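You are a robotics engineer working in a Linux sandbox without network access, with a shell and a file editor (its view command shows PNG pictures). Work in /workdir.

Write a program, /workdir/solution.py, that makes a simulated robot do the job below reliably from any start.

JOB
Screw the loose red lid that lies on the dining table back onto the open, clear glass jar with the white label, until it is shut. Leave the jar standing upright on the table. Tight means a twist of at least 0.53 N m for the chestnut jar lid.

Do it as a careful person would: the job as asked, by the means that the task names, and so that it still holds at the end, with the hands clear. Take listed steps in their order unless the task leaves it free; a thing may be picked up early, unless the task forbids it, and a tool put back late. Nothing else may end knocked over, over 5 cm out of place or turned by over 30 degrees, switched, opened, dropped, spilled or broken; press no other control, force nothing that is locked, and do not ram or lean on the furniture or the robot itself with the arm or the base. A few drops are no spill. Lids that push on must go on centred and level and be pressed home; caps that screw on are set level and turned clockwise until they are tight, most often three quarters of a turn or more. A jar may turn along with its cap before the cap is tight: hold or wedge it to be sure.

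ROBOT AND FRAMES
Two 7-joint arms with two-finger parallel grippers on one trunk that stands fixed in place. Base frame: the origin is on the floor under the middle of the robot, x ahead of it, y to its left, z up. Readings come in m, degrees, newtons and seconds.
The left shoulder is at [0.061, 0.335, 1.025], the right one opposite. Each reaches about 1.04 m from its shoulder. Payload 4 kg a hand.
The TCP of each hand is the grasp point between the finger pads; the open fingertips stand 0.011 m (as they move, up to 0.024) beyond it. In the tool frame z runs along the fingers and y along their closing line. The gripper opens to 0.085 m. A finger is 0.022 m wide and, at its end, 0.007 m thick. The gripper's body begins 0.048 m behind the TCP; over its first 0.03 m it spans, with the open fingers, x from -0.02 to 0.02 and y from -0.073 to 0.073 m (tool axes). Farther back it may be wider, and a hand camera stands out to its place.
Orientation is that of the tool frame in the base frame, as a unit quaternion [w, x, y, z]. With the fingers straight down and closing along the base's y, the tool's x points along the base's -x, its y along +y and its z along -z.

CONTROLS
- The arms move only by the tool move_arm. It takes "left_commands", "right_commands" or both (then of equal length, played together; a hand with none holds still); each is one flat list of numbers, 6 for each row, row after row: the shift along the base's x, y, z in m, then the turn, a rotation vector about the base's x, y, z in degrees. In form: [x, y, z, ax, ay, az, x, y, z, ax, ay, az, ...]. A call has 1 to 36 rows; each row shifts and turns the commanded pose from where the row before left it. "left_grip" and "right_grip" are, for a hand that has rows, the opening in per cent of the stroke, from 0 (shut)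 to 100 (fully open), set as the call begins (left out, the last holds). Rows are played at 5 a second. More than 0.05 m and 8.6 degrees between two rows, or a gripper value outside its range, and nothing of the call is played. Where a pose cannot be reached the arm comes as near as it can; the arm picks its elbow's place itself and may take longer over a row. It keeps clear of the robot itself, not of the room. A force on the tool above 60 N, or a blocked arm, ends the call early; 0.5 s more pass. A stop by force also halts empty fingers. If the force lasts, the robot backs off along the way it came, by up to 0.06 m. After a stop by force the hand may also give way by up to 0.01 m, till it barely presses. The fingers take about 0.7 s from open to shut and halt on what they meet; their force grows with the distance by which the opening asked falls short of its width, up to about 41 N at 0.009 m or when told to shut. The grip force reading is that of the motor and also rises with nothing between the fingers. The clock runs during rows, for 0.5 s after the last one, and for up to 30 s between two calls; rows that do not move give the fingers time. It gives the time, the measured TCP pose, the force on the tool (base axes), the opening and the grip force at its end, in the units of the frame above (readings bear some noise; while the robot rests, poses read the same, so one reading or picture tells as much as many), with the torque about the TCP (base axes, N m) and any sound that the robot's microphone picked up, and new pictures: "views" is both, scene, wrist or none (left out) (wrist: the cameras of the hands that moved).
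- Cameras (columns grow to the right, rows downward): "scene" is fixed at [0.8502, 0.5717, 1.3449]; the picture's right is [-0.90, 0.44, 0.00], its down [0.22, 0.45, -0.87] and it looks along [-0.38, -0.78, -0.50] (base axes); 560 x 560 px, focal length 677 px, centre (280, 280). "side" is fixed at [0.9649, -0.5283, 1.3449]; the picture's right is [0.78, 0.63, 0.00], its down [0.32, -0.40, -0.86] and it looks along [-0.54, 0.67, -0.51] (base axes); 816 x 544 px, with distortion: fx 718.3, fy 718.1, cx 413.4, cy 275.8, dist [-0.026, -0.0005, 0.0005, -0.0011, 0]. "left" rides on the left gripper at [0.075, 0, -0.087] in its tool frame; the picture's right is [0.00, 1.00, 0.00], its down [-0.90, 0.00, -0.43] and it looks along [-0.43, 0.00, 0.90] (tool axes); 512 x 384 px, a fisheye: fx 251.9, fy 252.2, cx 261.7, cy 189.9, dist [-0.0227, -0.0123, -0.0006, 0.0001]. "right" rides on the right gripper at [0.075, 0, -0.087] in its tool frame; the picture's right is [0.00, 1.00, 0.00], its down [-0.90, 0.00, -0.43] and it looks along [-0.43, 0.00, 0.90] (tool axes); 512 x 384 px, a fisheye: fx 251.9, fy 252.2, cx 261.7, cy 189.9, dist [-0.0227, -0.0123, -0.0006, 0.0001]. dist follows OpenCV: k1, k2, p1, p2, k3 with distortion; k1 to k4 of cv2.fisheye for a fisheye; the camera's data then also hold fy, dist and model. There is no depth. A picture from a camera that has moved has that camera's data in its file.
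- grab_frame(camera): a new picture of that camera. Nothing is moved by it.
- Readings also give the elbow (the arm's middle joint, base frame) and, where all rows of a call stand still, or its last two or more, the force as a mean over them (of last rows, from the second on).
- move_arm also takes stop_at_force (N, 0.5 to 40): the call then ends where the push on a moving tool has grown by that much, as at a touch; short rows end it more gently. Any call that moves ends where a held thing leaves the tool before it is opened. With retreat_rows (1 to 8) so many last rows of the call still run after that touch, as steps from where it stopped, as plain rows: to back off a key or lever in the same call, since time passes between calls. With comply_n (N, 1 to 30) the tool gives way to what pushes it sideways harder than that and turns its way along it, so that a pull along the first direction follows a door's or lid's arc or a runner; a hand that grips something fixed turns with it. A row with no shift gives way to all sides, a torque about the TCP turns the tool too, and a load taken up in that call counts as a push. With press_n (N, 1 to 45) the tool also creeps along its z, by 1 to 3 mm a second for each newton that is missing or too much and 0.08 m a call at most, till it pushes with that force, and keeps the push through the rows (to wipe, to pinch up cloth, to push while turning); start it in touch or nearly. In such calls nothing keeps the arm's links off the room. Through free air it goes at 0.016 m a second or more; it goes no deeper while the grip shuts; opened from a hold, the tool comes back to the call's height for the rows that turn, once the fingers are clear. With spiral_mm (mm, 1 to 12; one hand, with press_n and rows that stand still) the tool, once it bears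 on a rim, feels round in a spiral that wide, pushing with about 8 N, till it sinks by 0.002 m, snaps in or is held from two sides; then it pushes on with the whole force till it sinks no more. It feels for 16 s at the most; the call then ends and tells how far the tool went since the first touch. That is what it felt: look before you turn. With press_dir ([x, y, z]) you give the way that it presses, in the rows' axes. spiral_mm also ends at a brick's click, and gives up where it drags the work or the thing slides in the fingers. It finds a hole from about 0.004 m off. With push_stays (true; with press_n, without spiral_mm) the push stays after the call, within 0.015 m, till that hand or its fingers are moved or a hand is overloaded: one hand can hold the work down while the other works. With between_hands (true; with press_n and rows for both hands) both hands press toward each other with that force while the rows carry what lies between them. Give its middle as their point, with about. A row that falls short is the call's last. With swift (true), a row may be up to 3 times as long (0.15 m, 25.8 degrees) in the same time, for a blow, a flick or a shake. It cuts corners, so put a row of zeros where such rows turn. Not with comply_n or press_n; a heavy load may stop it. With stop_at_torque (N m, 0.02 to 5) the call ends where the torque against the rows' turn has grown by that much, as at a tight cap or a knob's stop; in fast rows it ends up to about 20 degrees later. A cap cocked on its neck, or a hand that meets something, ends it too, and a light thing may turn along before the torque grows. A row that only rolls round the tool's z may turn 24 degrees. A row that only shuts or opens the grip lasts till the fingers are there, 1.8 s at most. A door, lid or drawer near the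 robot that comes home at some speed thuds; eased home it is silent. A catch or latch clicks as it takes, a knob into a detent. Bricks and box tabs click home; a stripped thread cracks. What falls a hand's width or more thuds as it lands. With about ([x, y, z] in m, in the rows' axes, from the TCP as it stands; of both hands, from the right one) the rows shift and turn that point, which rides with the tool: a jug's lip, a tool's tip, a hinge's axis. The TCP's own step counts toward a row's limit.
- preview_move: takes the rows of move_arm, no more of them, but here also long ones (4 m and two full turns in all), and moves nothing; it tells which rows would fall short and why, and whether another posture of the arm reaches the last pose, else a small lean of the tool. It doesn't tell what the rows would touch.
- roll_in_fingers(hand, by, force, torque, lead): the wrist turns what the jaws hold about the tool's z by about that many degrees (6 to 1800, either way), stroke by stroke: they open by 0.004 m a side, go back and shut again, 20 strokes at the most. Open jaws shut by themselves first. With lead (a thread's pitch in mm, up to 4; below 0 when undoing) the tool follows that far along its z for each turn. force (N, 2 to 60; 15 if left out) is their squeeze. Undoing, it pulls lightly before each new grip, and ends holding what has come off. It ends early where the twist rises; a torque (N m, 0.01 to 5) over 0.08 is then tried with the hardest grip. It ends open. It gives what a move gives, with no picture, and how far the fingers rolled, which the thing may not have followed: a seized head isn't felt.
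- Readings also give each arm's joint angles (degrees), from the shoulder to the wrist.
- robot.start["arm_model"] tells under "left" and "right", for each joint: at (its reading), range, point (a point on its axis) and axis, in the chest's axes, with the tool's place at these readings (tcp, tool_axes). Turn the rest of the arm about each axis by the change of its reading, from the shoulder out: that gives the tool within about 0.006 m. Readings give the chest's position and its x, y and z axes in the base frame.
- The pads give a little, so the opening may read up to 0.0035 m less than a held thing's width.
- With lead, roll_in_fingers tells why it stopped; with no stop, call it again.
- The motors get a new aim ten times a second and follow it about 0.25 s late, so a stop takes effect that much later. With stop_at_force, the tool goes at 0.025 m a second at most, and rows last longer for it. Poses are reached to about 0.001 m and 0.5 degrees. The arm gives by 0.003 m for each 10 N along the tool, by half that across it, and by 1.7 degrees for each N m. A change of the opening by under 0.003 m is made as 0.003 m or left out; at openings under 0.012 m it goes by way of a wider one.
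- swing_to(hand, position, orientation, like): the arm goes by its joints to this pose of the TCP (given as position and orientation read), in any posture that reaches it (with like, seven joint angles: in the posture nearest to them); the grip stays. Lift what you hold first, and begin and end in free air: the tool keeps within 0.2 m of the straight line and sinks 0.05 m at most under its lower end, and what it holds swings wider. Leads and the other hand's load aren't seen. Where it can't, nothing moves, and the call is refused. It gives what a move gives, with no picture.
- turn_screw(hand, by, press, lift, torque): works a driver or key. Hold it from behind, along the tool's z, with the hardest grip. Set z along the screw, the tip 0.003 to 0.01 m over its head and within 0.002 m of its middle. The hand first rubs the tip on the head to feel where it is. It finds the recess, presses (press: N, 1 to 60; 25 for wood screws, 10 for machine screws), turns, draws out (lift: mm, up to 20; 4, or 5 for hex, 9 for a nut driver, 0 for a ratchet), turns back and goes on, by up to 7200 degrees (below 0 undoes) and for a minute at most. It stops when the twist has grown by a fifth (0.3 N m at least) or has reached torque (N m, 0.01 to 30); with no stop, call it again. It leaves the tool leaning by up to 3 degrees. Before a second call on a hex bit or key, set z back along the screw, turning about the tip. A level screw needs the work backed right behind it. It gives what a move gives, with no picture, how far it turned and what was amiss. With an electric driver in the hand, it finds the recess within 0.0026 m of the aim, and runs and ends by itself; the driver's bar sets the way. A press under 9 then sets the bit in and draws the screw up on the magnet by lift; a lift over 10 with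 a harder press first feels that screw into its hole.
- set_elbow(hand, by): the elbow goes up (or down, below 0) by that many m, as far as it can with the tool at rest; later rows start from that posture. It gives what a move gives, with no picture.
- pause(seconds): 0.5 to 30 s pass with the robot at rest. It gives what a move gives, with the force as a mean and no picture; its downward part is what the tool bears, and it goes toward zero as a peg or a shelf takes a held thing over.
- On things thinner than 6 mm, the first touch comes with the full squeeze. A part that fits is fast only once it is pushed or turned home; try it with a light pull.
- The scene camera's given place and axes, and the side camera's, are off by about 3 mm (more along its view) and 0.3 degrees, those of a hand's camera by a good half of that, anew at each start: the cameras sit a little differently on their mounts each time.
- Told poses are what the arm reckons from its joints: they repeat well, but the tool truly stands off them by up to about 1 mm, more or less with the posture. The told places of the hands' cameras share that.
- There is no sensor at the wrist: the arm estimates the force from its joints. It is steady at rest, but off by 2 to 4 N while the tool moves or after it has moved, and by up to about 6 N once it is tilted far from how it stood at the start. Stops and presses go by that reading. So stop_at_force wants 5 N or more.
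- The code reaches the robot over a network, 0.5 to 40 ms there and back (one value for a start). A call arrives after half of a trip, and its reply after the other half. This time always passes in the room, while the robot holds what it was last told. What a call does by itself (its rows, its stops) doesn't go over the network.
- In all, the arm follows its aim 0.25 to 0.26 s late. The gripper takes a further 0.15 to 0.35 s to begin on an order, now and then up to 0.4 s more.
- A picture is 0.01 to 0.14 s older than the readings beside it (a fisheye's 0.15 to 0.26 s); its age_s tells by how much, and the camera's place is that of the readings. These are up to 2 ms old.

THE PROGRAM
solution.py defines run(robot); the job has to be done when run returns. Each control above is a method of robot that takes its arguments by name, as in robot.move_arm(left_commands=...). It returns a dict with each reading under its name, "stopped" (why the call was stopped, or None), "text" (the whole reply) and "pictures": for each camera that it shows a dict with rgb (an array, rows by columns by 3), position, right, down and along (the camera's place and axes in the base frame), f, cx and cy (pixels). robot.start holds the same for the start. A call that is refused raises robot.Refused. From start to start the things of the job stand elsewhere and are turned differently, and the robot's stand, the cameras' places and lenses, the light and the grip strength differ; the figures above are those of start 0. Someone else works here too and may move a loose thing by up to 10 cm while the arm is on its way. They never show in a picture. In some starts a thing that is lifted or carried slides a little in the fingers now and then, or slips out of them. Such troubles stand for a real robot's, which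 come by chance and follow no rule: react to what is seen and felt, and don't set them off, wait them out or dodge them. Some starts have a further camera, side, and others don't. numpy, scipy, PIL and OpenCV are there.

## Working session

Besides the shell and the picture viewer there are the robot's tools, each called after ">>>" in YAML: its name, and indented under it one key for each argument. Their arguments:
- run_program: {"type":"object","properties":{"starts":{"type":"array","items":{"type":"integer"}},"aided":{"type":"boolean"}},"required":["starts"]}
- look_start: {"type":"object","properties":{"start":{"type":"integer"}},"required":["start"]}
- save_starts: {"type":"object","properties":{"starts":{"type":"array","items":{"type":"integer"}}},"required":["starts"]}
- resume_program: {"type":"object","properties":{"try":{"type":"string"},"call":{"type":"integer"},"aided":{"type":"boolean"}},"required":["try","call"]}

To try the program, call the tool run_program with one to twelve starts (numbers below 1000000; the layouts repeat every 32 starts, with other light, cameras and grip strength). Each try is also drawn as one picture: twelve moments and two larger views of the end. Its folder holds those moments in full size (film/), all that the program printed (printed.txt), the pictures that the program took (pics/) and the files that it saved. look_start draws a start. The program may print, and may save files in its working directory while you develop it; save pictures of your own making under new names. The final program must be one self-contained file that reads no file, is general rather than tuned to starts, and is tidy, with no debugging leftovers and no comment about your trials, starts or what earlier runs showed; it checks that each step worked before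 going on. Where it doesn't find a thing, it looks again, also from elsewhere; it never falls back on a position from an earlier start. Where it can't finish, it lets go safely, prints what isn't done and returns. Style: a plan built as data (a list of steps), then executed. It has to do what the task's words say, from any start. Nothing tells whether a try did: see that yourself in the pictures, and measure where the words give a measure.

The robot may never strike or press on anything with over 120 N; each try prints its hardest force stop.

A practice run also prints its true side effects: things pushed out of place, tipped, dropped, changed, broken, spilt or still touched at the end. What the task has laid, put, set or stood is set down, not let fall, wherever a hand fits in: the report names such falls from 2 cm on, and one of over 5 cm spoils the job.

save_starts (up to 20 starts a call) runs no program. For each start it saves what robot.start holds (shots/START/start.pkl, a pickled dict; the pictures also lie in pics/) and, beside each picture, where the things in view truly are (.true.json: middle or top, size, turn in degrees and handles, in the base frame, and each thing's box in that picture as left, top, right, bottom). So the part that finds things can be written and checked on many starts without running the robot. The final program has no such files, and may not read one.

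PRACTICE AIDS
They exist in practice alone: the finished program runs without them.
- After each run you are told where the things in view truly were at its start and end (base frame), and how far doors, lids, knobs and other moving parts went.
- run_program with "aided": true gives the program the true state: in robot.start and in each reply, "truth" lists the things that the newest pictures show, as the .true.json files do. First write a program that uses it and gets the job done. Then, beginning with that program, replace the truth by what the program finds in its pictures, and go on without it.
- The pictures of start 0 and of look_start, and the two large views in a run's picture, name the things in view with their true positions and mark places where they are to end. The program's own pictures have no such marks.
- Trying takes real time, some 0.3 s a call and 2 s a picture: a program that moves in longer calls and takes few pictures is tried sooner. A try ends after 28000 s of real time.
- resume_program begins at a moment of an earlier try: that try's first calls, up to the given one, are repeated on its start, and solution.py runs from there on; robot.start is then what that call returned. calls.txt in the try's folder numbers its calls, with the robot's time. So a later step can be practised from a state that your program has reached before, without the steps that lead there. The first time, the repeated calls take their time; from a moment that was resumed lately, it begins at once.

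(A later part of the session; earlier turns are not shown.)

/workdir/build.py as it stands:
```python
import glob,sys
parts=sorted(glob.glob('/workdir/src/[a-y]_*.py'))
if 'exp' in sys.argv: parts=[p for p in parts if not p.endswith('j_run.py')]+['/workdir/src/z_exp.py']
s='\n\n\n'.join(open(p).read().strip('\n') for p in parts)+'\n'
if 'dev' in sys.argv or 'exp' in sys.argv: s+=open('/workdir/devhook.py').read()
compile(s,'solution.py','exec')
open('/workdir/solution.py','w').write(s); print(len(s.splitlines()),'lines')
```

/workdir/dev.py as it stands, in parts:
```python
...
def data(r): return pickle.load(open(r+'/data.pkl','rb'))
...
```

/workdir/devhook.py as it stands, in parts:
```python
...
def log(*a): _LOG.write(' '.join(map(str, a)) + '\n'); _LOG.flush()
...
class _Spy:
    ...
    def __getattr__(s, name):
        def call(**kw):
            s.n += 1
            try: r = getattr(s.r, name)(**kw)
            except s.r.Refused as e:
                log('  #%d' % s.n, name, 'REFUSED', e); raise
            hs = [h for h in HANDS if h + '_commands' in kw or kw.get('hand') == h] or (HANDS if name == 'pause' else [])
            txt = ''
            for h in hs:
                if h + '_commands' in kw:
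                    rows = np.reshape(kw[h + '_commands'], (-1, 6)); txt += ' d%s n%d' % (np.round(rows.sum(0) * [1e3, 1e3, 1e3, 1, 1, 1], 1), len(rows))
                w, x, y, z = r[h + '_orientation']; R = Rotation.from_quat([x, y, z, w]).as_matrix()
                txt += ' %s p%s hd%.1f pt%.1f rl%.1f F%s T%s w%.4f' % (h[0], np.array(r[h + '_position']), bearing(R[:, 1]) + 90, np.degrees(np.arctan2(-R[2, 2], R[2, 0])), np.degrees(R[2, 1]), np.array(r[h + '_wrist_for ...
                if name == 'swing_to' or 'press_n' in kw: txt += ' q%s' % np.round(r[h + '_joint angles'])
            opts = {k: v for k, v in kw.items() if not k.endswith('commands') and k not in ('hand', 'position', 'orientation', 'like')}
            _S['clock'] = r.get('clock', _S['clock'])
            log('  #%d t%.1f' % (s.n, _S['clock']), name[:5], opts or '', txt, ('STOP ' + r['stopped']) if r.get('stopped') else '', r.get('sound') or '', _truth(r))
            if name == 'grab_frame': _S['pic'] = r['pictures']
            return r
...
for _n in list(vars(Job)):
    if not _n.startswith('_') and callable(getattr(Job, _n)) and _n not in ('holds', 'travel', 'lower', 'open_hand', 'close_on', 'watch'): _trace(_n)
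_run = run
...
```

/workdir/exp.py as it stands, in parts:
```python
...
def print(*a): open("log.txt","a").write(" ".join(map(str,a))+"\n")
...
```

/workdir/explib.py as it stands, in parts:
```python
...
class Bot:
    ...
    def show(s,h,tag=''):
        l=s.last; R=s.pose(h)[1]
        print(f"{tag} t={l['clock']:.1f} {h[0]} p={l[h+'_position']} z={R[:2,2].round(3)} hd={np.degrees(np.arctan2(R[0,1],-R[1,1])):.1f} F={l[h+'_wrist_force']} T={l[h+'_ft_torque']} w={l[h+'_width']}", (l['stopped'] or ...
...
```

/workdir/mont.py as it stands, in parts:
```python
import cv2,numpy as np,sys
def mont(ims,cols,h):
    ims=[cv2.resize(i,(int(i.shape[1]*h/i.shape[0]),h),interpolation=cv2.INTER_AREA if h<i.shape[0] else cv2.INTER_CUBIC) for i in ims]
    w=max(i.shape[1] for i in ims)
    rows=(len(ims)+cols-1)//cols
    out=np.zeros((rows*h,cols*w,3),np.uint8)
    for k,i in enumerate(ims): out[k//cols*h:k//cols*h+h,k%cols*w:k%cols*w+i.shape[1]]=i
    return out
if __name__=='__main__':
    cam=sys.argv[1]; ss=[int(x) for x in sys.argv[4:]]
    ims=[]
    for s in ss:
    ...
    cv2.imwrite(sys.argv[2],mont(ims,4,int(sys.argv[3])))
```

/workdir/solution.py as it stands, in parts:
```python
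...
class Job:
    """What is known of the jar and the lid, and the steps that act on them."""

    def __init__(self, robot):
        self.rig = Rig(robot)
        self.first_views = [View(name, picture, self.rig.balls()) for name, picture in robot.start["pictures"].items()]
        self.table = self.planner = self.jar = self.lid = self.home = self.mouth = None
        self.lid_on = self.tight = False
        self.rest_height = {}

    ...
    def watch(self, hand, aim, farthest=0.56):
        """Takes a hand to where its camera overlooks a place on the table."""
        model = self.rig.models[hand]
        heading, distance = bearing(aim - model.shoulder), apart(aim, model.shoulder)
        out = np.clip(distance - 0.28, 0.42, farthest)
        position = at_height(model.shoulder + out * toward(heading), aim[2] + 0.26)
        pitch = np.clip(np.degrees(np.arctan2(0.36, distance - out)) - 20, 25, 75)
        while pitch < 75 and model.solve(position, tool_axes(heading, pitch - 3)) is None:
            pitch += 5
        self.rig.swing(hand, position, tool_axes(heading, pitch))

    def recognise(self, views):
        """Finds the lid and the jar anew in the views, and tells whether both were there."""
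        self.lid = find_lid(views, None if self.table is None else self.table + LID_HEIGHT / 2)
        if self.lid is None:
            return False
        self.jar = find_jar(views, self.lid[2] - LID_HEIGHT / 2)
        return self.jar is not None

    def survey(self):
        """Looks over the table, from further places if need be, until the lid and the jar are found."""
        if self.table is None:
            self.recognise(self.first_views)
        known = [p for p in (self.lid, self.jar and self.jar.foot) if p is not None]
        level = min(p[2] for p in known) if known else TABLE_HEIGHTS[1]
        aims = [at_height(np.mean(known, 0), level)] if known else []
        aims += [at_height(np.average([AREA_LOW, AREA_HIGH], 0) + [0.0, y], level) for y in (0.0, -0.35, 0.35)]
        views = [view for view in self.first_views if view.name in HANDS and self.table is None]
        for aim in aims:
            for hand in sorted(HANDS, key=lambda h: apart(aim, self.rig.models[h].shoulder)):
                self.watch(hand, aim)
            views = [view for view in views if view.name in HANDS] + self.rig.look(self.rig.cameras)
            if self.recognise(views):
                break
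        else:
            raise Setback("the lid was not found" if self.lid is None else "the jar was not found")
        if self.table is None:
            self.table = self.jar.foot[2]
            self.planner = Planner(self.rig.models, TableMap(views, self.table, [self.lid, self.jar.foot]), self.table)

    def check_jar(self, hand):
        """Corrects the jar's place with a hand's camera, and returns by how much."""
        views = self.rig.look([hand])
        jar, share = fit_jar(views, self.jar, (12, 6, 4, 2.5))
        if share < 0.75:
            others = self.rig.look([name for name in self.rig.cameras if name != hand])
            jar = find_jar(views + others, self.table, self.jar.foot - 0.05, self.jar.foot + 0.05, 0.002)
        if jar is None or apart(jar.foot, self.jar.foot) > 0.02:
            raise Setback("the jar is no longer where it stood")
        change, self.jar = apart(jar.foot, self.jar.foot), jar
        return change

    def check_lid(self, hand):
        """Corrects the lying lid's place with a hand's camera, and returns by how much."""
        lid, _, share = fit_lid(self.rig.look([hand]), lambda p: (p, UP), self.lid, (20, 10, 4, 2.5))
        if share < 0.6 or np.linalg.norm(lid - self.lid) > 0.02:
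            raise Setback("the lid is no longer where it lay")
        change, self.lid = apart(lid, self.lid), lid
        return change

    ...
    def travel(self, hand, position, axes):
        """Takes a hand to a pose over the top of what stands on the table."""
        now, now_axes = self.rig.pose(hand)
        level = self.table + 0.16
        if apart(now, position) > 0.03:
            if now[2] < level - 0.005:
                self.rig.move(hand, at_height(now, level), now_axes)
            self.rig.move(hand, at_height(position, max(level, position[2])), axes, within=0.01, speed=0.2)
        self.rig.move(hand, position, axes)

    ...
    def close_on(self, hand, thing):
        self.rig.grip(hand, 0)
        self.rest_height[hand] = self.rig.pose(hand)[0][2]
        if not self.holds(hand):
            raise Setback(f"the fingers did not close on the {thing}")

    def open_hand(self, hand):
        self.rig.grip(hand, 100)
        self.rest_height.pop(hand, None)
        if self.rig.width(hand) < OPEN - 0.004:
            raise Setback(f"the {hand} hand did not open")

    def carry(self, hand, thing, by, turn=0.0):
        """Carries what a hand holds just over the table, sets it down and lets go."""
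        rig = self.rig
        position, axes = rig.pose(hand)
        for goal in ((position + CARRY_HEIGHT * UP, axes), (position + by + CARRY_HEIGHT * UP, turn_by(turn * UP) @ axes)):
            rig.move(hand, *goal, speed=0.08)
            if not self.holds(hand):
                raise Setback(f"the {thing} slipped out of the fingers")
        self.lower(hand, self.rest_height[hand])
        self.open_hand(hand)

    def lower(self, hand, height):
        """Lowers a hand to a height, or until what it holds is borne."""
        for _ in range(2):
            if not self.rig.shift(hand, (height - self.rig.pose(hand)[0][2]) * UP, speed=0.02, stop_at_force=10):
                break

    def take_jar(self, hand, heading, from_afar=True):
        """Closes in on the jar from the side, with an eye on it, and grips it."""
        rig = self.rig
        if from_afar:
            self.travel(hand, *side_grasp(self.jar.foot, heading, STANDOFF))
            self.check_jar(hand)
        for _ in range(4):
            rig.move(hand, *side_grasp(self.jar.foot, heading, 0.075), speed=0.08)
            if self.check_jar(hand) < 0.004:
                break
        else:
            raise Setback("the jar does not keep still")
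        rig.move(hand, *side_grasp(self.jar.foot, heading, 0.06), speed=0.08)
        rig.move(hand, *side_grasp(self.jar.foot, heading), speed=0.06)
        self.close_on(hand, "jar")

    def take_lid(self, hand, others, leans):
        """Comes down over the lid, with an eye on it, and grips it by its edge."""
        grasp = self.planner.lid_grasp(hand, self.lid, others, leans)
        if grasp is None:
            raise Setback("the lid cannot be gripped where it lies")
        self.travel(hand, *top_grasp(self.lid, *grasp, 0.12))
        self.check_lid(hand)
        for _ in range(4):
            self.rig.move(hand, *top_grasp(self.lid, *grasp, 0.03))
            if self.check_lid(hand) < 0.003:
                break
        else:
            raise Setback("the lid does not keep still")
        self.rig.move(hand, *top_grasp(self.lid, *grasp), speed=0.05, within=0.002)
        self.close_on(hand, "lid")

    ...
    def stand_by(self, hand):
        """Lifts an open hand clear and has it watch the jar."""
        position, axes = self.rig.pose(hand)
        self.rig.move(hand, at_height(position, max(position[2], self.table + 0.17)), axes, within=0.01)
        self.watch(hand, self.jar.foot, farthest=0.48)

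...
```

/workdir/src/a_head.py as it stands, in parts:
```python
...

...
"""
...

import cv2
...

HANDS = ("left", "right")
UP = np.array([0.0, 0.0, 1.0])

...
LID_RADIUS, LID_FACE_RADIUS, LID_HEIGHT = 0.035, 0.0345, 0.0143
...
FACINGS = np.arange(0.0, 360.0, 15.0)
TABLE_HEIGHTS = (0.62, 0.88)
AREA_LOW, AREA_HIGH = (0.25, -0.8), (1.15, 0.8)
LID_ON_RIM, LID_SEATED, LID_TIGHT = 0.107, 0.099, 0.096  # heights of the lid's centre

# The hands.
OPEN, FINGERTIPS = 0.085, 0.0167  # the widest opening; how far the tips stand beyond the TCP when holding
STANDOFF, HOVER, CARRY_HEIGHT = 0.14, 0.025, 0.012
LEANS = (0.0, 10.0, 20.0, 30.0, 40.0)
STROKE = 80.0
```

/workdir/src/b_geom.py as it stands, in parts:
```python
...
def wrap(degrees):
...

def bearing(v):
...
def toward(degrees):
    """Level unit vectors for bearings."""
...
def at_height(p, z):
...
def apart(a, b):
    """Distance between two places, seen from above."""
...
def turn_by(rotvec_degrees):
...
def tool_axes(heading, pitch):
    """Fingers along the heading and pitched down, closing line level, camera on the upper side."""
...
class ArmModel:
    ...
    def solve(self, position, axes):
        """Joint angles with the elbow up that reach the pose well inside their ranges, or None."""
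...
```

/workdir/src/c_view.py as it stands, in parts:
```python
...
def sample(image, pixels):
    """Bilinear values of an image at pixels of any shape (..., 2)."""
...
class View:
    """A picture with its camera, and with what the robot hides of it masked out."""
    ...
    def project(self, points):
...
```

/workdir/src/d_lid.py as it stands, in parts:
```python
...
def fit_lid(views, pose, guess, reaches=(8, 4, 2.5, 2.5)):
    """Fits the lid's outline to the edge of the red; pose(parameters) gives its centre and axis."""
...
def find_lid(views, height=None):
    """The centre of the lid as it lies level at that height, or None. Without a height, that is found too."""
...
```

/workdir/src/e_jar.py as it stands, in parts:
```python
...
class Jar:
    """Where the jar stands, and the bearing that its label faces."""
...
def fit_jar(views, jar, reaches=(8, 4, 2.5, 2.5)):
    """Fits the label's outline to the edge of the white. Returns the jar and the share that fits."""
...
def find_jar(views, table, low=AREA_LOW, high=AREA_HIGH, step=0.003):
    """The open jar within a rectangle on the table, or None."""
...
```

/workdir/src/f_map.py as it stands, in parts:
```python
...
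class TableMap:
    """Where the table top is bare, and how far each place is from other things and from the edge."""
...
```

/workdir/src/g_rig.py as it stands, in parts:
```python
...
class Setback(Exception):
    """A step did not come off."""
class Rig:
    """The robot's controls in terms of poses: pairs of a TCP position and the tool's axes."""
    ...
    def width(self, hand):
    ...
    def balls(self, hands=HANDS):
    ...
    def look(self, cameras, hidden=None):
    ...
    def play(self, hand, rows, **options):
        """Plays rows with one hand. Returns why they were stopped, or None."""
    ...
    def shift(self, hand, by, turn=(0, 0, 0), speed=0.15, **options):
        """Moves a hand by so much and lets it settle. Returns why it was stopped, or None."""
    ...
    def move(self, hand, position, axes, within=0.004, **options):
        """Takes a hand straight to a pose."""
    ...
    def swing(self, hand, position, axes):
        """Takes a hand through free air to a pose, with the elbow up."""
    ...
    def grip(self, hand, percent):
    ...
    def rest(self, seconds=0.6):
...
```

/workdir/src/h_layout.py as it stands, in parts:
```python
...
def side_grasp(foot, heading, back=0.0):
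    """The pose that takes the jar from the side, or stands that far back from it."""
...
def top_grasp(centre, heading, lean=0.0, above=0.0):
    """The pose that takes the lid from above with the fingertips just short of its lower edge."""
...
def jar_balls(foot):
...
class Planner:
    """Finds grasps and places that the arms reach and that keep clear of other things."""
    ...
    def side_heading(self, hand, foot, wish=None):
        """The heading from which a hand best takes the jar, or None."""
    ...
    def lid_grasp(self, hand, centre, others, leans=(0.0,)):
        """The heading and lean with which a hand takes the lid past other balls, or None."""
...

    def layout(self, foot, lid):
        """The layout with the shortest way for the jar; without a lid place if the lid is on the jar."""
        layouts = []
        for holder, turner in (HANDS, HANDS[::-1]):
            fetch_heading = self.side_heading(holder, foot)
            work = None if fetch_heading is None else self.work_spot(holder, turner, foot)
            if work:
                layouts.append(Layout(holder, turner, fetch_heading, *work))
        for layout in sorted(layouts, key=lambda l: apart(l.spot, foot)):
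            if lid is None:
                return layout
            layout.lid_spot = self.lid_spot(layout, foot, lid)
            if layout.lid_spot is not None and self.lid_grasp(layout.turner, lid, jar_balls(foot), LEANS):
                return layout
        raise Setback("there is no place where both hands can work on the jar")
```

View /workdir/view/a.png

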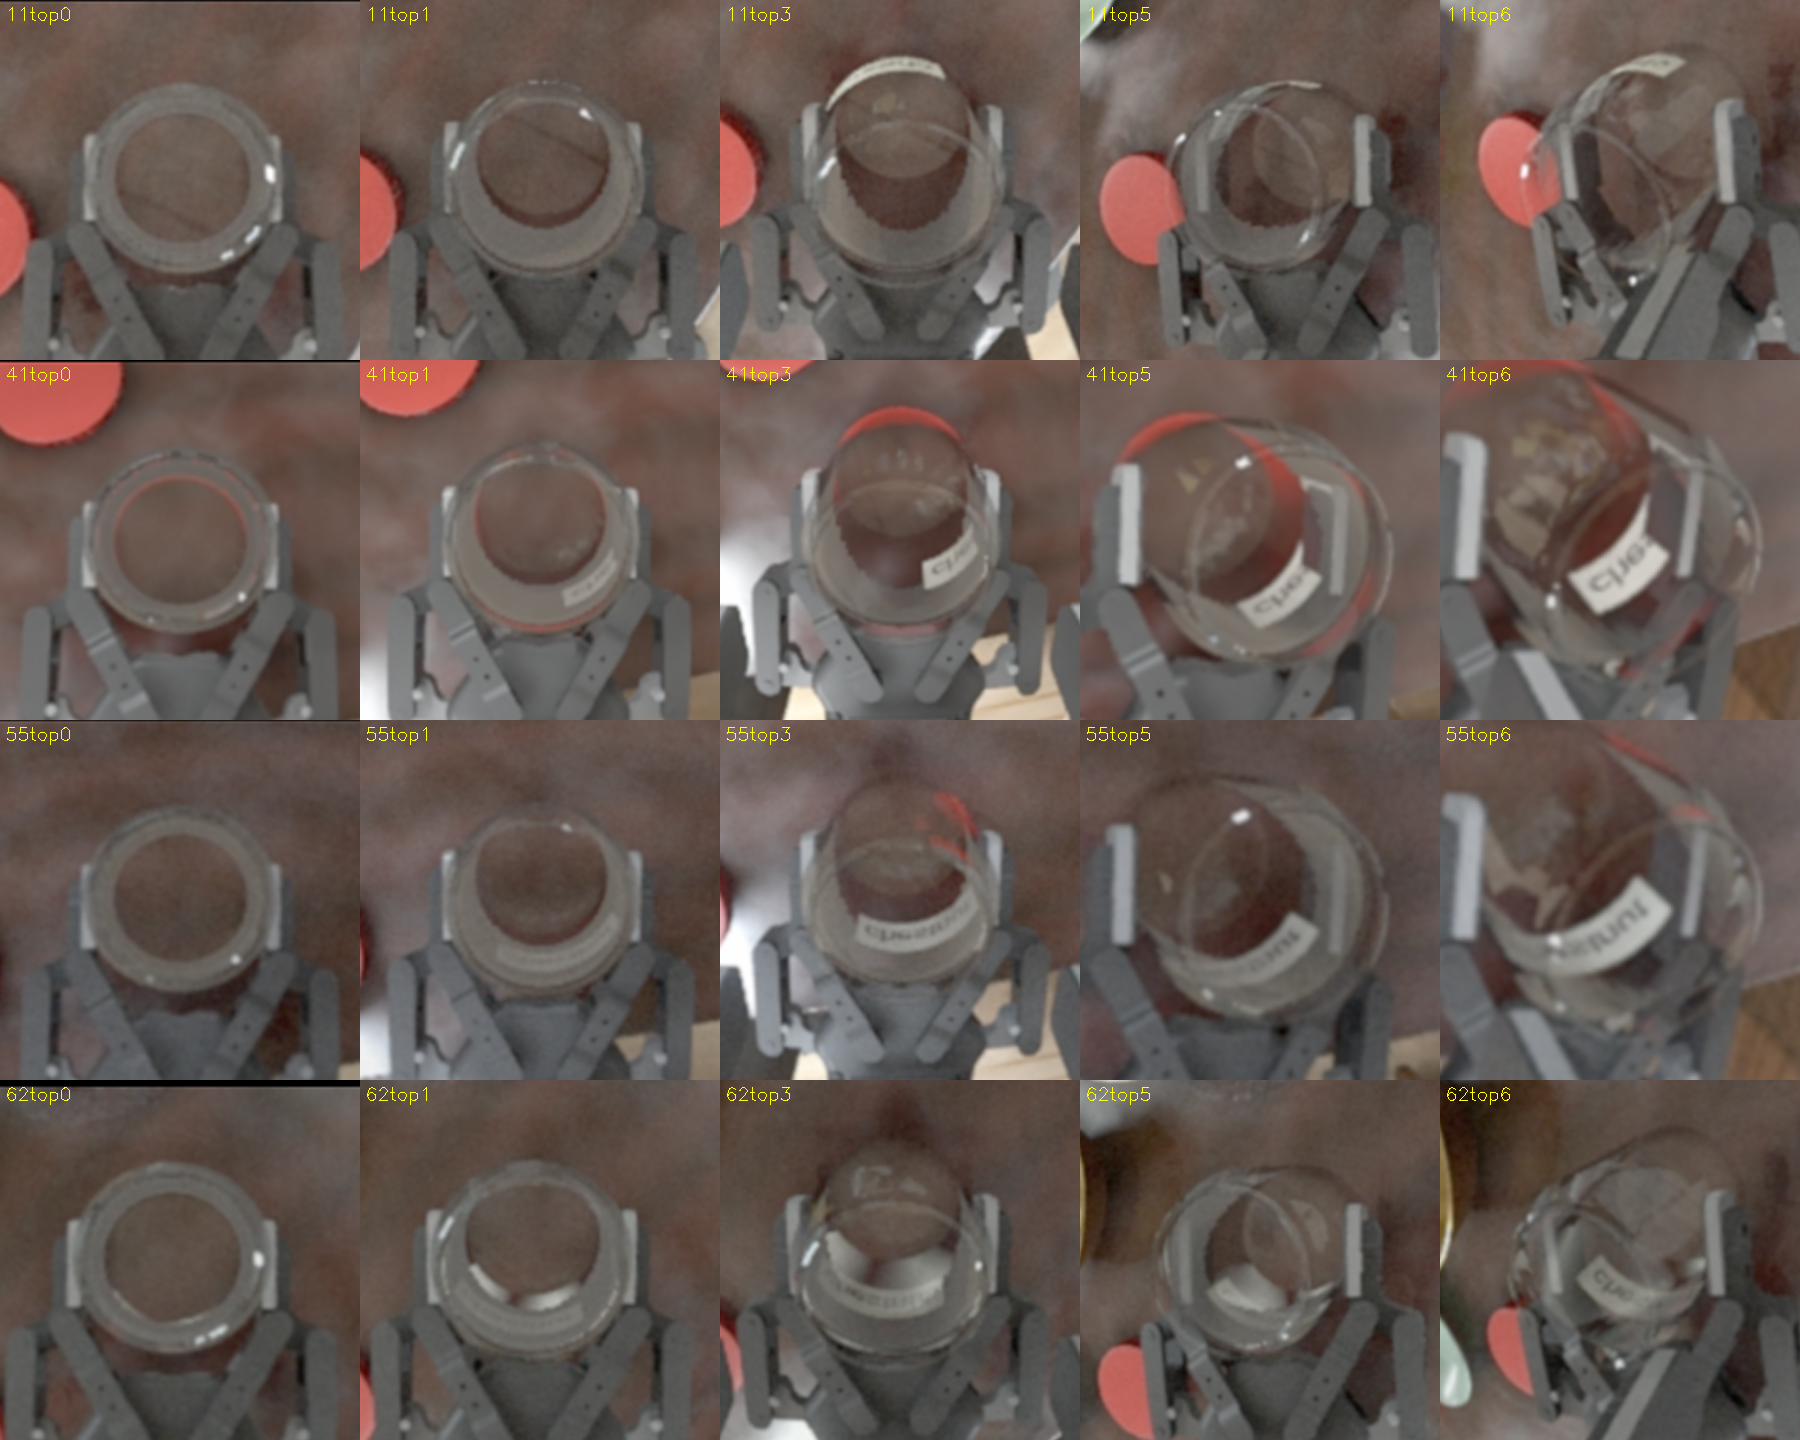

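```bash
cd /workdir && cat >> src/e_jar.py <<'E'
def find_axis(view, foot):
    """The jar's foot from the rings that it shows straight from above, and how clearly they show."""
    spokes = toward(np.arange(0.0, 360.0, 4.0)) * np.arange(0.020, 0.046, 0.0005)[:, None, None]
    middle = foot + 0.04 * UP

    def roundness(offset):
        pixels = view.project(middle + [*offset, 0.0] + spokes)
        slopes = [np.diff(sample(channel, pixels), axis=0) for channel in (view.pale, view.red)]
        return sum(np.sum(np.clip(s, -0.05, 0.05).mean(1) ** 2) for s in slopes)

    best, scores = np.zeros(2), []
    for step, count in ((0.001, 9), (0.0002, 5)):
        offsets = best + step * np.mgrid[-count:count + 1, -count:count + 1].reshape(2, -1).T
        scores.append([roundness(offset) for offset in offsets])
        best = offsets[np.argmax(scores[-1])]
    return foot + [*best, 0.0], max(scores[1]) / np.median(scores[0])


E
cat > t9.py <<'E'
from dev import *
import sys,time
for r in sys.argv[1:]:
    for e in data('runs/'+r):
        if e['tag'] in ('top0',):
            v=View(e['cam'],e['pic'],e['balls']); c=at_height(e['truth']['chestnut jar']['centre'],0.75); t0=time.time()
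            f,q=find_axis(v,c+[0.003,-0.002,0]); print(r,(f-c)*1e3,q,(v.position-c),time.time()-t0)
E
python3 t9.py 012_start11 013_start41 013_start55 013_start62
```

```text
012_start11 [-0.4 -1.4  0. ] 8.90361 [ 0.     -0.0012  0.2946] 0.13230085372924805
013_start41 [0.2 0.  0. ] 6.930744 [-0.0007  0.      0.2947] 0.1288585662841797
013_start55 [1.  0.8 0. ] 5.506662 [ 0.0002 -0.0008  0.2957] 0.1354823112487793
013_start62 [4.  0.4 0. ] 4.668842 [-0.0002  0.0016  0.2974] 0.13242840766906738
```

```bash
cd /workdir && cat > src/i_job.py <<'E'
# ---------------------------------------------------------------- the steps

class Job:
    """What is known of the jar and the lid, and the steps that act on them."""

    def __init__(self, robot):
        self.rig = Rig(robot)
        self.first_views = [View(name, picture, self.rig.balls()) for name, picture in robot.start["pictures"].items()]
        self.table = self.planner = self.jar = self.home = self.lid = None
        self.lid_on = self.tight = False
        self.taken_at = {}      # for a hand that grips something, the pose in which it took it
        self.axis = None        # the jar's foot as the turning hand's camera has it
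        self.lid_level = None   # the height of the lid on the table as that camera has it
        self.turned = 0.0

    # ---- looking

    def watch(self, hand, aim, farthest=0.56):
        """Takes a hand to where its camera overlooks a place on the table."""
        model = self.rig.models[hand]
        heading, distance = bearing(aim - model.shoulder), apart(aim, model.shoulder)
        out = np.clip(distance - 0.28, 0.42, farthest)
        position = at_height(model.shoulder + out * toward(heading), aim[2] + 0.26)
        pitch = np.clip(np.degrees(np.arctan2(0.36, distance - out)) - 20, 25, 75)
        while pitch < 75 and model.solve(position, tool_axes(heading, pitch - 3)) is None:
            pitch += 5
        self.rig.swing(hand, position, tool_axes(heading, pitch))

    def recognise(self, views):
        """Finds the lid and the jar anew in the views, and tells whether both were there."""
        lid = find_lid(views)
        if lid is None:
            return False
        table = lid[2] - LID_HEIGHT / 2 if self.table is None else self.table
        self.lid, self.lid_on = lid, lid[2] > table + LID_TIGHT - 0.02
        if self.lid_on:
            self.follow_lid(views)
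            return True
        self.tight, self.turned = False, 0.0
        jar = find_jar(views, table)
        self.jar = jar or self.jar
        return jar is not None

    def follow_lid(self, views):
        """Places the jar under the lid that is on it, facing as its label does if that can be seen."""
        jar = find_jar(views, self.table, self.lid - 0.01, self.lid + 0.01, 0.002)
        self.jar = Jar(at_height(self.lid, self.table), (jar or self.jar).facing)

    def survey(self):
        """Looks over the table, from further places if need be, until the lid and the jar are found."""
        if self.table is None:
            self.recognise(self.first_views)
        known = [p for p in (self.jar and self.jar.foot, self.lid) if p is not None]
        level = known[0][2] if known else np.mean(TABLE_HEIGHTS) + 0.05
        aims = [at_height(np.mean(known, 0), level)] if known else []
        aims += [at_height(np.mean([AREA_LOW, AREA_HIGH], 0) + [0.0, y], level) for y in (0.0, -0.3, 0.3)]
        views = self.first_views if self.table is None else []
        for aim in aims:
            for hand in sorted(HANDS, key=lambda h: apart(aim, self.rig.models[h].shoulder)):
                self.watch(hand, aim)
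            views = [view for view in views if view.name in HANDS] + self.rig.look(self.rig.cameras)
            if self.recognise(views):
                break
        else:
            raise Setback("the lid and the jar were not both found")
        if self.table is None:
            self.table = self.jar.foot[2]
            self.planner = Planner(self.rig.models, TableMap(views, self.table, [self.lid, self.jar.foot]), self.table)

    def check_jar(self, hand):
        """Corrects the jar's place with a hand's camera, and returns by how much."""
        rig, before = self.rig, self.jar
        others = [name for name in rig.cameras if name != hand]
        if self.lid_on:
            self.lid = before.foot + (LID_TIGHT if self.tight else LID_SEATED) * UP
            self.check_lid(hand)
            self.follow_lid(rig.look(rig.cameras))
            return apart(self.jar.foot, before.foot)
        views = rig.look([hand])
        jar, share = fit_jar(views, before, (12, 6, 4, 2.5))
        if share < 0.75:
            jar = find_jar(views + rig.look(others), self.table, before.foot - 0.03, before.foot + 0.03, 0.002)
        if jar is None or apart(jar.foot, before.foot) > 0.02:
            raise Setback("the jar is no longer where it stood")
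        self.jar = jar
        return apart(jar.foot, before.foot)

    def check_lid(self, hand):
        """Corrects the level lid's place with a hand's camera, and returns by how much."""
        lid, _, share = fit_lid(self.rig.look([hand]), lambda p: (p, UP), self.lid, (20, 10, 5, 2.5, 2.5))
        if share < 0.55 or np.linalg.norm(lid - self.lid) > 0.02:
            raise Setback("the lid is no longer where it lay")
        change, self.lid = apart(lid, self.lid), lid
        return change

    def check_held_lid(self, hand):
        """The centre of the gripped lid in the tool's axes, and its tilt about the closing line."""
        position, axes = self.rig.pose(hand)

        def pose(p):
            return position + axes @ p[:3], turn_by(np.degrees(p[3] / LID_RADIUS) * axes[:, 1]) @ -axes[:, 2]

        views = self.rig.look([hand])
        fits = [fit_lid(views, pose, [0.0, 0.0, FINGERTIPS - 0.005, tilt], (20, 10, 5, 2.5, 2.5))
                for tilt in (0.0, -0.008, 0.008)]
        found, hits, share = max(fits, key=lambda fit: fit[1])
        if share < 0.55 or not self.holds(hand):
            raise Setback("the lid is not in the fingers as it should be")
        return found[:3], np.degrees(found[3] / LID_RADIUS)

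    def measure_jar(self, hand, heading):
        """Brings a hand's camera straight over the jar to find its axis."""
        axes, axis = tool_axes(heading, 90.0), self.jar.foot
        position = axis + 0.205 * UP - CAMERA_OUT * toward(heading)
        for _ in range(4):
            self.travel(hand, position, axes)
            view = self.rig.look([hand])[0]
            axis, clearness = find_axis(view, axis)
            if clearness > 2.0 and apart(axis, view.position) < 0.0015:
                self.axis = axis
                return axis, clearness
            position = position + at_height(axis - view.position, 0.0)
        raise Setback("the jar's mouth could not be made out")

    # ---- holding and carrying

    def travel(self, hand, position, axes):
        """Takes a hand to a pose over the top of what stands on the table."""
        now, now_axes = self.rig.pose(hand)
        level = self.table + 0.19
        if apart(now, position) > 0.03:
            if now[2] < level - 0.005:
                self.rig.move(hand, at_height(now, level), now_axes, within=0.01)
            if position[2] < level:
                self.rig.move(hand, at_height(position, level), axes, within=0.01, speed=0.2)
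        self.rig.move(hand, position, axes)

    def holds(self, hand):
        return 0.064 < self.rig.width(hand) < 0.075

    def close_on(self, hand, thing):
        self.rig.grip(hand, 0)
        if not self.holds(hand):
            raise Setback(f"the fingers did not close on the {thing}")
        self.taken_at[hand] = self.rig.pose(hand)

    def open_hand(self, hand):
        self.rig.grip(hand, 100)
        self.taken_at.pop(hand, None)
        if self.rig.width(hand) < OPEN - 0.004:
            raise Setback(f"the {hand} hand did not open")

    def lower(self, hand, height):
        """Lowers a hand to a height, or until what it holds is borne."""
        for _ in range(2):
            if not self.rig.shift(hand, (height - self.rig.pose(hand)[0][2]) * UP, speed=0.02, stop_at_force=10):
                break

    def carry(self, hand, thing, by, turn=0.0):
        """Carries what a hand holds just over the table, sets it down and lets go."""
        position, axes = self.rig.pose(hand)
        lifted = position + CARRY_HEIGHT * UP
        for goal in ((lifted, axes), (lifted + at_height(by, 0.0), turn_by(turn * UP) @ axes)):
            self.rig.move(hand, *goal, speed=0.08)
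            if not self.holds(hand):
                raise Setback(f"the {thing} slipped out of the fingers")
        self.lower(hand, position[2])
        self.open_hand(hand)

    def rise(self, hand):
        position, axes = self.rig.pose(hand)
        if position[2] < self.table + 0.17:
            self.rig.shift(hand, (self.table + 0.17 - position[2]) * UP, speed=0.12)

    def stand_by(self, hand):
        """Lifts an open hand clear and has it watch the jar."""
        self.rise(hand)
        self.watch(hand, self.jar.foot, farthest=0.48)

    def let_go(self):
        """Sets down whatever is held, opens both hands and lifts them clear, the upper one first."""
        rig = self.rig
        for hand in sorted(HANDS, key=lambda h: rig.pose(h)[1][2, 2]):
            if hand in self.taken_at and self.holds(hand):
                position, axes = self.taken_at[hand]
                try:
                    if rig.pose(hand)[0][2] > position[2] + 0.03:
                        self.travel(hand, position + CARRY_HEIGHT * UP, axes)
                finally:
                    self.lower(hand, position[2])
            rig.grip(hand, 100)
            self.taken_at.pop(hand, None)
            if self.table is not None:
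                self.rise(hand)

    # ---- the jar

    def take_jar(self, hand, heading):
        """Closes in on the jar from the side, with an eye on it, and grips it."""
        rig = self.rig
        if np.linalg.norm(rig.pose(hand)[0] - side_grasp(self.jar.foot, heading)[0]) > 0.09:
            self.travel(hand, *side_grasp(self.jar.foot, heading, STANDOFF))
            self.check_jar(hand)
        for _ in range(4):
            rig.move(hand, *side_grasp(self.jar.foot, heading, 0.075), speed=0.08)
            if self.check_jar(hand) < 0.004:
                break
        else:
            raise Setback("the jar does not keep still")
        rig.move(hand, *side_grasp(self.jar.foot, heading), speed=0.06)
        self.close_on(hand, "jar")
        self.home = self.home or self.jar

    def move_jar(self, hand, place, heading):
        """Carries the gripped jar to a place, where the hand has that heading, and backs off from it."""
        turn = wrap(heading - bearing(self.rig.pose(hand)[1][:, 2]))
        self.carry(hand, "jar", place - self.jar.foot, turn)
        self.jar = Jar(at_height(place, self.table), wrap(self.jar.facing + turn))
        self.rig.move(hand, *side_grasp(self.jar.foot, heading, 0.075), speed=0.08)

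    def at_home(self):
        return apart(self.jar.foot, self.home.foot) < 0.03 and abs(wrap(self.jar.facing - self.home.facing)) < 20

    def return_jar(self, hand):
        """Leaves the gripped jar where and as it first stood."""
        now = bearing(self.rig.pose(hand)[1][:, 2])
        if apart(self.jar.foot, self.home.foot) < 0.02 and abs(wrap(self.jar.facing - self.home.facing)) < 8:
            self.open_hand(hand)
            self.rig.move(hand, *side_grasp(self.jar.foot, now, 0.075), speed=0.08)
            return
        wish = now + np.clip(wrap(self.home.facing - self.jar.facing), -70, 70)
        heading = self.planner.side_heading(hand, self.home.foot, wish)
        if heading is None:
            raise Setback("the jar's first place is out of reach")
        self.move_jar(hand, self.home.foot, heading)

    def check_end(self, hand):
        """Backs off and sees that the shut jar stands upright in its place."""
        position, axes = self.rig.pose(hand)
        self.rig.move(hand, position - 0.05 * axes[:, 2] + 0.03 * UP, axes, within=0.01)
        self.check_jar(hand)
        if abs(self.lid[2] - self.table - LID_TIGHT) > 0.01:
            raise Setback("the shut jar does not stand upright")
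        if not self.at_home():
            raise Setback("the jar does not stand as it first did")

    # ---- the lid

    def take_lid(self, hand, leans=(0.0,), holder=None):
        """Comes down over the lid, with an eye on it, and grips it by its edge."""
        others = np.vstack([jar_balls(self.jar.foot), *([self.rig.balls([holder])] if holder else [])])
        grasp = self.planner.lid_grasp(hand, self.lid, others, leans)
        if grasp is None:
            raise Setback("the lid cannot be gripped where it lies")
        self.travel(hand, *top_grasp(self.lid, *grasp, 0.12))
        self.check_lid(hand)
        for _ in range(4):
            self.rig.move(hand, *top_grasp(self.lid, *grasp, 0.03))
            if self.check_lid(hand) < 0.003:
                break
        else:
            raise Setback("the lid does not keep still")
        self.rig.move(hand, *top_grasp(self.lid, *grasp), speed=0.05, within=0.002)
        self.close_on(hand, "lid")

    def put_lid_aside(self, hand, place):
        self.take_lid(hand, LEANS)
        self.carry(hand, "lid", place - self.lid)
        self.lid = at_height(place, self.lid[2])
        self.rig.shift(hand, 0.06 * UP)
        self.check_lid(hand)
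        self.stand_by(hand)

    def line_up(self, hand, heading, height):
        """Holds the lid level over the jar's axis, with its centre that high over the table."""
        centre, tilt = self.check_held_lid(hand)
        if abs(centre[0]) > 0.012 or abs(tilt) > 20:
            raise Setback("the lid has slid too far in the fingers")
        axes = tool_axes(heading, 90.0)
        axes = turn_by(-tilt * (abs(tilt) > 2.5) * axes[:, 1]) @ axes
        aim = at_height(self.axis, self.lid_level - LID_HEIGHT / 2 + height)
        for _ in range(4):
            self.rig.move(hand, aim - axes @ centre, axes, speed=0.06)
            position, now_axes = self.rig.pose(hand)
            if apart(position + now_axes @ centre, aim) < 0.0006 or height > LID_ON_RIM + 0.01:
                break

    def seat_lid(self, hand, heading):
        """Lifts the gripped lid over the jar and sets it level onto the neck."""
        rig = self.rig
        self.lid_level = self.lid[2] - self.check_held_lid(hand)[0][2] * 0
        position, axes = rig.pose(hand)
        rig.move(hand, position + (LID_ON_RIM - LID_HEIGHT / 2 + HOVER) * UP, axes, speed=0.1)
        for attempt in range(4):
            self.line_up(hand, heading, LID_ON_RIM + HOVER)
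            self.line_up(hand, heading, LID_ON_RIM + 0.005)
            self.lower(hand, rig.pose(hand)[0][2] - (LID_ON_RIM - LID_SEATED) - 0.007)
            if attempt and not self.sits(hand):
                rig.play(hand, rig.STILL * 5, press_n=8, spiral_mm=4)
            if self.sits(hand):
                self.lid_on = True
                self.open_hand(hand)
                return
            rig.shift(hand, HOVER * UP, speed=0.05)
            self.measure_jar(hand, heading)
        raise Setback("the lid would not go onto the neck")

    def sits(self, hand):
        """Whether the gripped lid has sunk level onto the neck."""
        centre, tilt = self.check_held_lid(hand)
        position, axes = self.rig.pose(hand)
        self.lid = position + axes @ centre
        lean = np.degrees(np.arccos(np.clip((turn_by(tilt * axes[:, 1]) @ -axes[:, 2])[2], -1, 1)))
        log('  sits', self.lid[2] - self.lid_level + LID_HEIGHT / 2, lean, self.lid - self.axis)
        return self.lid[2] - self.lid_level + LID_HEIGHT / 2 < LID_SEATED + 0.003 and lean < 4

    def centre_on_lid(self, hand, heading):
        """Finds the seated lid's centre from both ends of the stroke, which shows up the camera's own offset."""
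        seen, turns = [], (-STROKE / 2, STROKE / 2)
        self.travel(hand, *top_grasp(self.lid, heading, above=0.025))
        for turn in turns:
            self.rig.move(hand, *top_grasp(self.lid, heading + turn, above=0.025), speed=0.3)
            self.check_lid(hand)
            seen.append(self.lid)
        sights = np.vstack([np.hstack([np.eye(2), turn_by(turn * UP)[:2, :2]]) for turn in turns])
        solved = np.linalg.solve(sights, np.ravel([p[:2] for p in seen]))
        self.lid = at_height(solved[:2], np.mean(seen, 0)[2])
        log('  centre', seen, solved, self.lid[2] - self.lid_level + LID_HEIGHT / 2)

    def screw(self, hand, holder, heading):
        """Turns the lid clockwise, stroke by stroke, until both hands feel it tight."""
        rig, centre = self.rig, self.lid
        for _ in range(9):
            rig.move(hand, *top_grasp(centre, heading + STROKE / 2), speed=0.06, within=0.0015)
            self.close_on(hand, "lid")
            idle = self.twist(hand, holder)
            rows = [np.array([0.0, 0.0, -LEAD * 5 / 360, 0.0, 0.0, -5.0])] * int(STROKE / 5)
            rig.play(hand, rows, press_n=5, stop_at_torque=0.6)
            while self.twist(hand, holder) - idle < TIGHT and self.stroke(hand, heading) < STROKE + 6:
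                if self.stroke(hand, heading) > STROKE - 3 and self.twist(hand, holder) - idle < 0.3:
                    break
                rig.shift(hand, np.zeros(3), -2.0 * UP)
            twist, stroke = self.twist(hand, holder) - idle, self.stroke(hand, heading)
            self.turned += stroke
            log('  stroke', stroke, twist, self.turned)
            self.open_hand(hand)
            if not self.holds(holder):
                raise Setback("the jar has left the holding hand")
            if twist > 0.85 * TIGHT:
                self.tight = True
                return
            centre = centre - LEAD * stroke / 360 * UP
            rig.move(hand, *top_grasp(centre, heading + STROKE / 2), speed=0.3)
        raise Setback("the lid turns without getting tight")

    def stroke(self, hand, heading):
        """How far the hand has turned since the stroke began."""
        return wrap(heading + STROKE / 2 - bearing(self.rig.pose(hand)[1][:, 0]))

    def twist(self, hand, holder):
        """The twist between the two hands, as a mean of both over a few readings."""
        twists = []
        for _ in range(3):
            self.rig.rest(0.5)
            twists.append((self.rig.twist(hand) - self.rig.twist(holder)) / 2)
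        return float(np.mean(twists))

    def check_shut(self, hand, heading):
        """Sees that the lid has come down its thread and lies level."""
        self.rig.move(hand, *top_grasp(self.lid, heading, above=0.025), speed=0.3)
        self.check_lid(hand)
        log('  shut', self.lid[2] - self.lid_level + LID_HEIGHT / 2)
        self.stand_by(hand)
E
cat > src/j_run.py <<'E'
# ---------------------------------------------------------------- the plan

def make_plan(job):
    """The steps that are left to do, as (name, action, arguments)."""
    if job.tight:
        holder, heading = job.planner.carrier(job.jar.foot, job.home.foot)
        plan = [] if job.at_home() else [("take the jar", job.take_jar, (holder, heading)),
                                         ("put the jar back", job.return_jar, (holder,)),
                                         ("check the shut jar", job.check_end, (holder,))]
        return plan + [("clear the hand away", job.stand_by, (holder,))]

    layout = job.planner.layout(job.jar.foot, None if job.lid_on else job.lid)
    holder, turner, heading = layout.holder, layout.turner, layout.heading
    plan = []
    if not job.lid_on and apart(layout.lid_spot, job.lid) > 0.001:
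        plan += [("put the lid aside", job.put_lid_aside, (turner, layout.lid_spot))]
    if apart(layout.spot, job.jar.foot) > 0.001:
        plan += [("take the jar", job.take_jar, (holder, layout.fetch_heading)),
                 ("bring the jar within reach", job.move_jar, (holder, layout.spot, heading))]
    plan += [("hold the jar", job.take_jar, (holder, heading))]
    if not job.lid_on:
        plan += [("find the jar's mouth", job.measure_jar, (turner, heading)),
                 ("take the lid", job.take_lid, (turner, (0.0,), holder)),
                 ("set the lid on the jar", job.seat_lid, (turner, heading))]
    return plan + [("centre the hand on the lid", job.centre_on_lid, (turner, heading)),
                   ("screw the lid tight", job.screw, (turner, holder, heading)),
                   ("check the lid", job.check_shut, (turner, heading)),
                   ("put the jar back", job.return_jar, (holder,)),
                   ("check the shut jar", job.check_end, (holder,)),
                   ("clear the hand away", job.stand_by, (holder,))]


def execute(plan):
    for name, action, arguments in plan:
        try:
            action(*arguments)
        except Setback as setback:
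            raise Setback(f"{name}: {setback}") from None


def run(robot):
    job = Job(robot)
    for _ in range(ATTEMPTS):
        try:
            execute([("look over the table", job.survey, ())])
            execute(make_plan(job))
            print("Done: the lid is tight and the jar stands in its place.")
            return
        except (Setback, robot.Refused) as setback:
            print(f"Setback - {setback}")
            job.let_go()
    print("Not done: " + ("the jar is shut, but not back as it stood." if job.tight else "the lid is not screwed tight."))
E
python3 - <<'E'
s=open('/workdir/src/a_head.py').read()
s=s.replace("STROKE = 80.0\n","CAMERA_OUT = 0.075\nSTROKE, LEAD, TIGHT = 80.0, 0.004, 1.0  # degrees a stroke, m a turn, N m aimed for\nATTEMPTS = 7\n").replace("TABLE_HEIGHTS = (0.62, 0.88)","TABLE_HEIGHTS = (0.62, 0.92)")
open('/workdir/src/a_head.py','w').write(s)
s=open('/workdir/src/h_layout.py').read()
s=s.replace('''    def layout(self''','''    def carrier(self, foot, place):
        """A hand that reaches the jar both where it stands and at another place, and its heading here."""
        for hand in sorted(HANDS, key=lambda h: apart(place, self.models[h].shoulder)):
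            heading = self.side_heading(hand, foot)
            if heading is not None and self.side_heading(hand, place) is not None:
                return hand, heading
        raise Setback("neither hand reaches the jar")

    def layout(self''')
open('/workdir/src/h_layout.py','w').write(s)
s=open('/workdir/devhook.py').read()
s=s.replace("'close_on', 'watch')","'close_on', 'watch', 'stroke', 'twist', 'rise')")
open('/workdir/devhook.py','w').write(s)
E
python3 build.py dev
```

```text
1187 lines
```

>>> run_program:
  starts: [1,62]
  aided: true

```text
start 1: the program ran to its end; ended at 557 s after 403 calls; force stops 0; side effects: none; picture: runs/014_start1/film.png
truly, at the start (base frame, m): chestnut jar middle [0.831, 0.093, 0.8], turned 61.0 degrees
truly, at the end (base frame, m): chestnut jar middle [0.732, 0.193, 0.8], turned 62.0 degrees; chestnut jar lid middle [0.668, 0.28, 0.757], turned -43.0 degrees; cartridge lock lever middle [0.851, 0.254, 0.808], slid to 0.0 (shut 0.0, open 0.024); table stove knob middle [0.902, 0.209, 0.798], turned to 0.0 degrees (shut 0.0, open 140.0); noodle pot middle [0.886, 0.43, 0.902], turned -45.0 degrees; table gas stove middle [0.919, 0.396, 0.806], turned -45.0 degrees; side dish middle [0.969, 0.078, 0.762], turned -45.0 degrees; cartridge cover middle [1.013, 0.319, 0.842], turned to -0.0 degrees (shut 0.0, open 110.0); gas cartridge middle [1.022, 0.329, 0.799], turned -45.0 degrees; yellow wiping rag middle [0.756, 0.596, 0.751], its own corners [[0.644, 0.584, 0.751], [0.763, 0.487, 0.751], [0.863, 0.605, 0.751], [0.742, 0.701, 0.751]], 100% lying open; tea cup middle [1.071, 0.174, 0.781], turned -45.0 degrees; tea cup middle [1.145, 0.227, 0.781], turned -45.0 degrees; brass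 bowl middle [1.096, -0.007, 0.778], turned -45.0 degrees
truly, parts that move: cartridge lock lever slides from 0 (shut) to 24 (open) mm: 0 at the start, 0 to 0 on the way, 0 at the end; table stove knob turns from 0 (shut) to 140 (open) degrees: 0 at the start, 0 to 0 on the way, 0 at the end; cartridge cover turns from 0 (shut) to 110 (open) degrees: -0 at the start, -0 to -0 on the way, -0 at the end
Setback - take the jar: the jar is no longer where it stood
Setback - set the lid on the jar: the lid has slid too far in the fingers
Setback - set the lid on the jar: the lid is not in the fingers as it should be
Setback - set the lid on the jar: the lid has slid too far in the fingers
Setback - set the lid on the jar: the lid is not in the fingers as it should be
Setback - set the lid on the jar: the lid has slid too far in the fingers
Setback - set the lid on the jar: the lid is not in the fingers as it should be
Not done: the lid is not screwed tight.

start 62: the program ran to its end; ended at 419 s after 265 calls; force stops 0; side effects: nut jar is still touched; picture: runs/014_start62/film.png
truly, at the start (base frame, m): chestnut jar middle [0.616, -0.35, 0.8], turned -64.0 degrees; chestnut jar lid middle [0.55, 0.05, 0.757], turned -90.0 degrees; soup bowl middle [0.76, -0.44, 0.781], turned -90.0 degrees
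truly, at the end (base frame, m): chestnut jar middle [0.622, -0.35, 0.8], turned -69.0 degrees; chestnut jar lid middle [0.676, -0.26, 0.757], turned 49.0 degrees; brass bowl middle [0.77, -0.28, 0.778], turned -90.0 degrees; soup bowl middle [0.76, -0.44, 0.781], turned -90.0 degrees; side dish middle [0.74, -0.13, 0.762], turned -90.0 degrees; table soy sauce bottle middle [0.89, -0.27, 0.824], turned -90.0 degrees; lid middle [0.89, -0.27, 0.893], turned -90.0 degrees; long spoon middle [0.79, -0.55, 0.753], turned -90.0 degrees; steel chopstick middle [0.79, -0.595, 0.752], turned -90.0 degrees; steel chopstick middle [0.79, -0.61, 0.752], turned -90.0 degrees; tea cup middle [0.88, -0.135, 0.781], turned -90.0 degrees; water jug middle [0.909, -0.482, 0.825], turned -150.0 degrees; table stove knob middle [0.786, 0.01, 0.798], turned to 0.0 degrees (shut 0.0, open 140.0); honey biscuit middle [0.726, -0.69, 0.756], turned -90.0 degrees; honey biscuit middle [0.778, -0.69, 0.756], turned -90.0 degrees; cartridge lock lever middle [0.781, 0.077, 0.808], slid to 0.0 (shut 0.0, open 0.024)
truly, parts that move: table stove knob turns from 0 (shut) to 140 (open) degrees: 0 at the start, 0 to 0 on the way, 0 at the end; cartridge lock lever slides from 0 (shut) to 24 (open) mm: 0 at the start, 0 to 0 on the way, 0 at the end; cartridge cover turns from 0 (shut) to 110 (open) degrees: -0 at the start, -0 to -0 on the way, -0 at the end
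Setback - set the lid on the jar: the lid is not in the fingers as it should be
Setback - set the lid on the jar: the lid has slid too far in the fingers
Setback - set the lid on the jar: the lid is not in the fingers as it should be
Setback - set the lid on the jar: the lid would not go onto the neck
py", line 888, in let_go
    self.travel(hand, position + CARRY_HEIGHT * UP, axes)
    ~~~~~~~~~~~^^^^^^^^^^^^^^^^^^^^^^^^^^^^^^^^^^^^^^^^^^
  File "solution.py", line 835, in travel
    self.rig.move(hand, at_height(position, level), axes, within=0.01, speed=0.2)
    ~~~~~~~~~~~~~^^^^^^^^^^^^^^^^^^^^^^^^^^^^^^^^^^^^^^^^^^^^^^^^^^^^^^^^^^^^^^^^
  File "solution.py", line 533, in move
    raise Setback(f"the {hand} hand was stopped: {stopped}")
<run_path>.Setback: the right hand was stopped: stopped in row 5 (right hand): the held thing left the tool; the commanded pose is now the measured one
```

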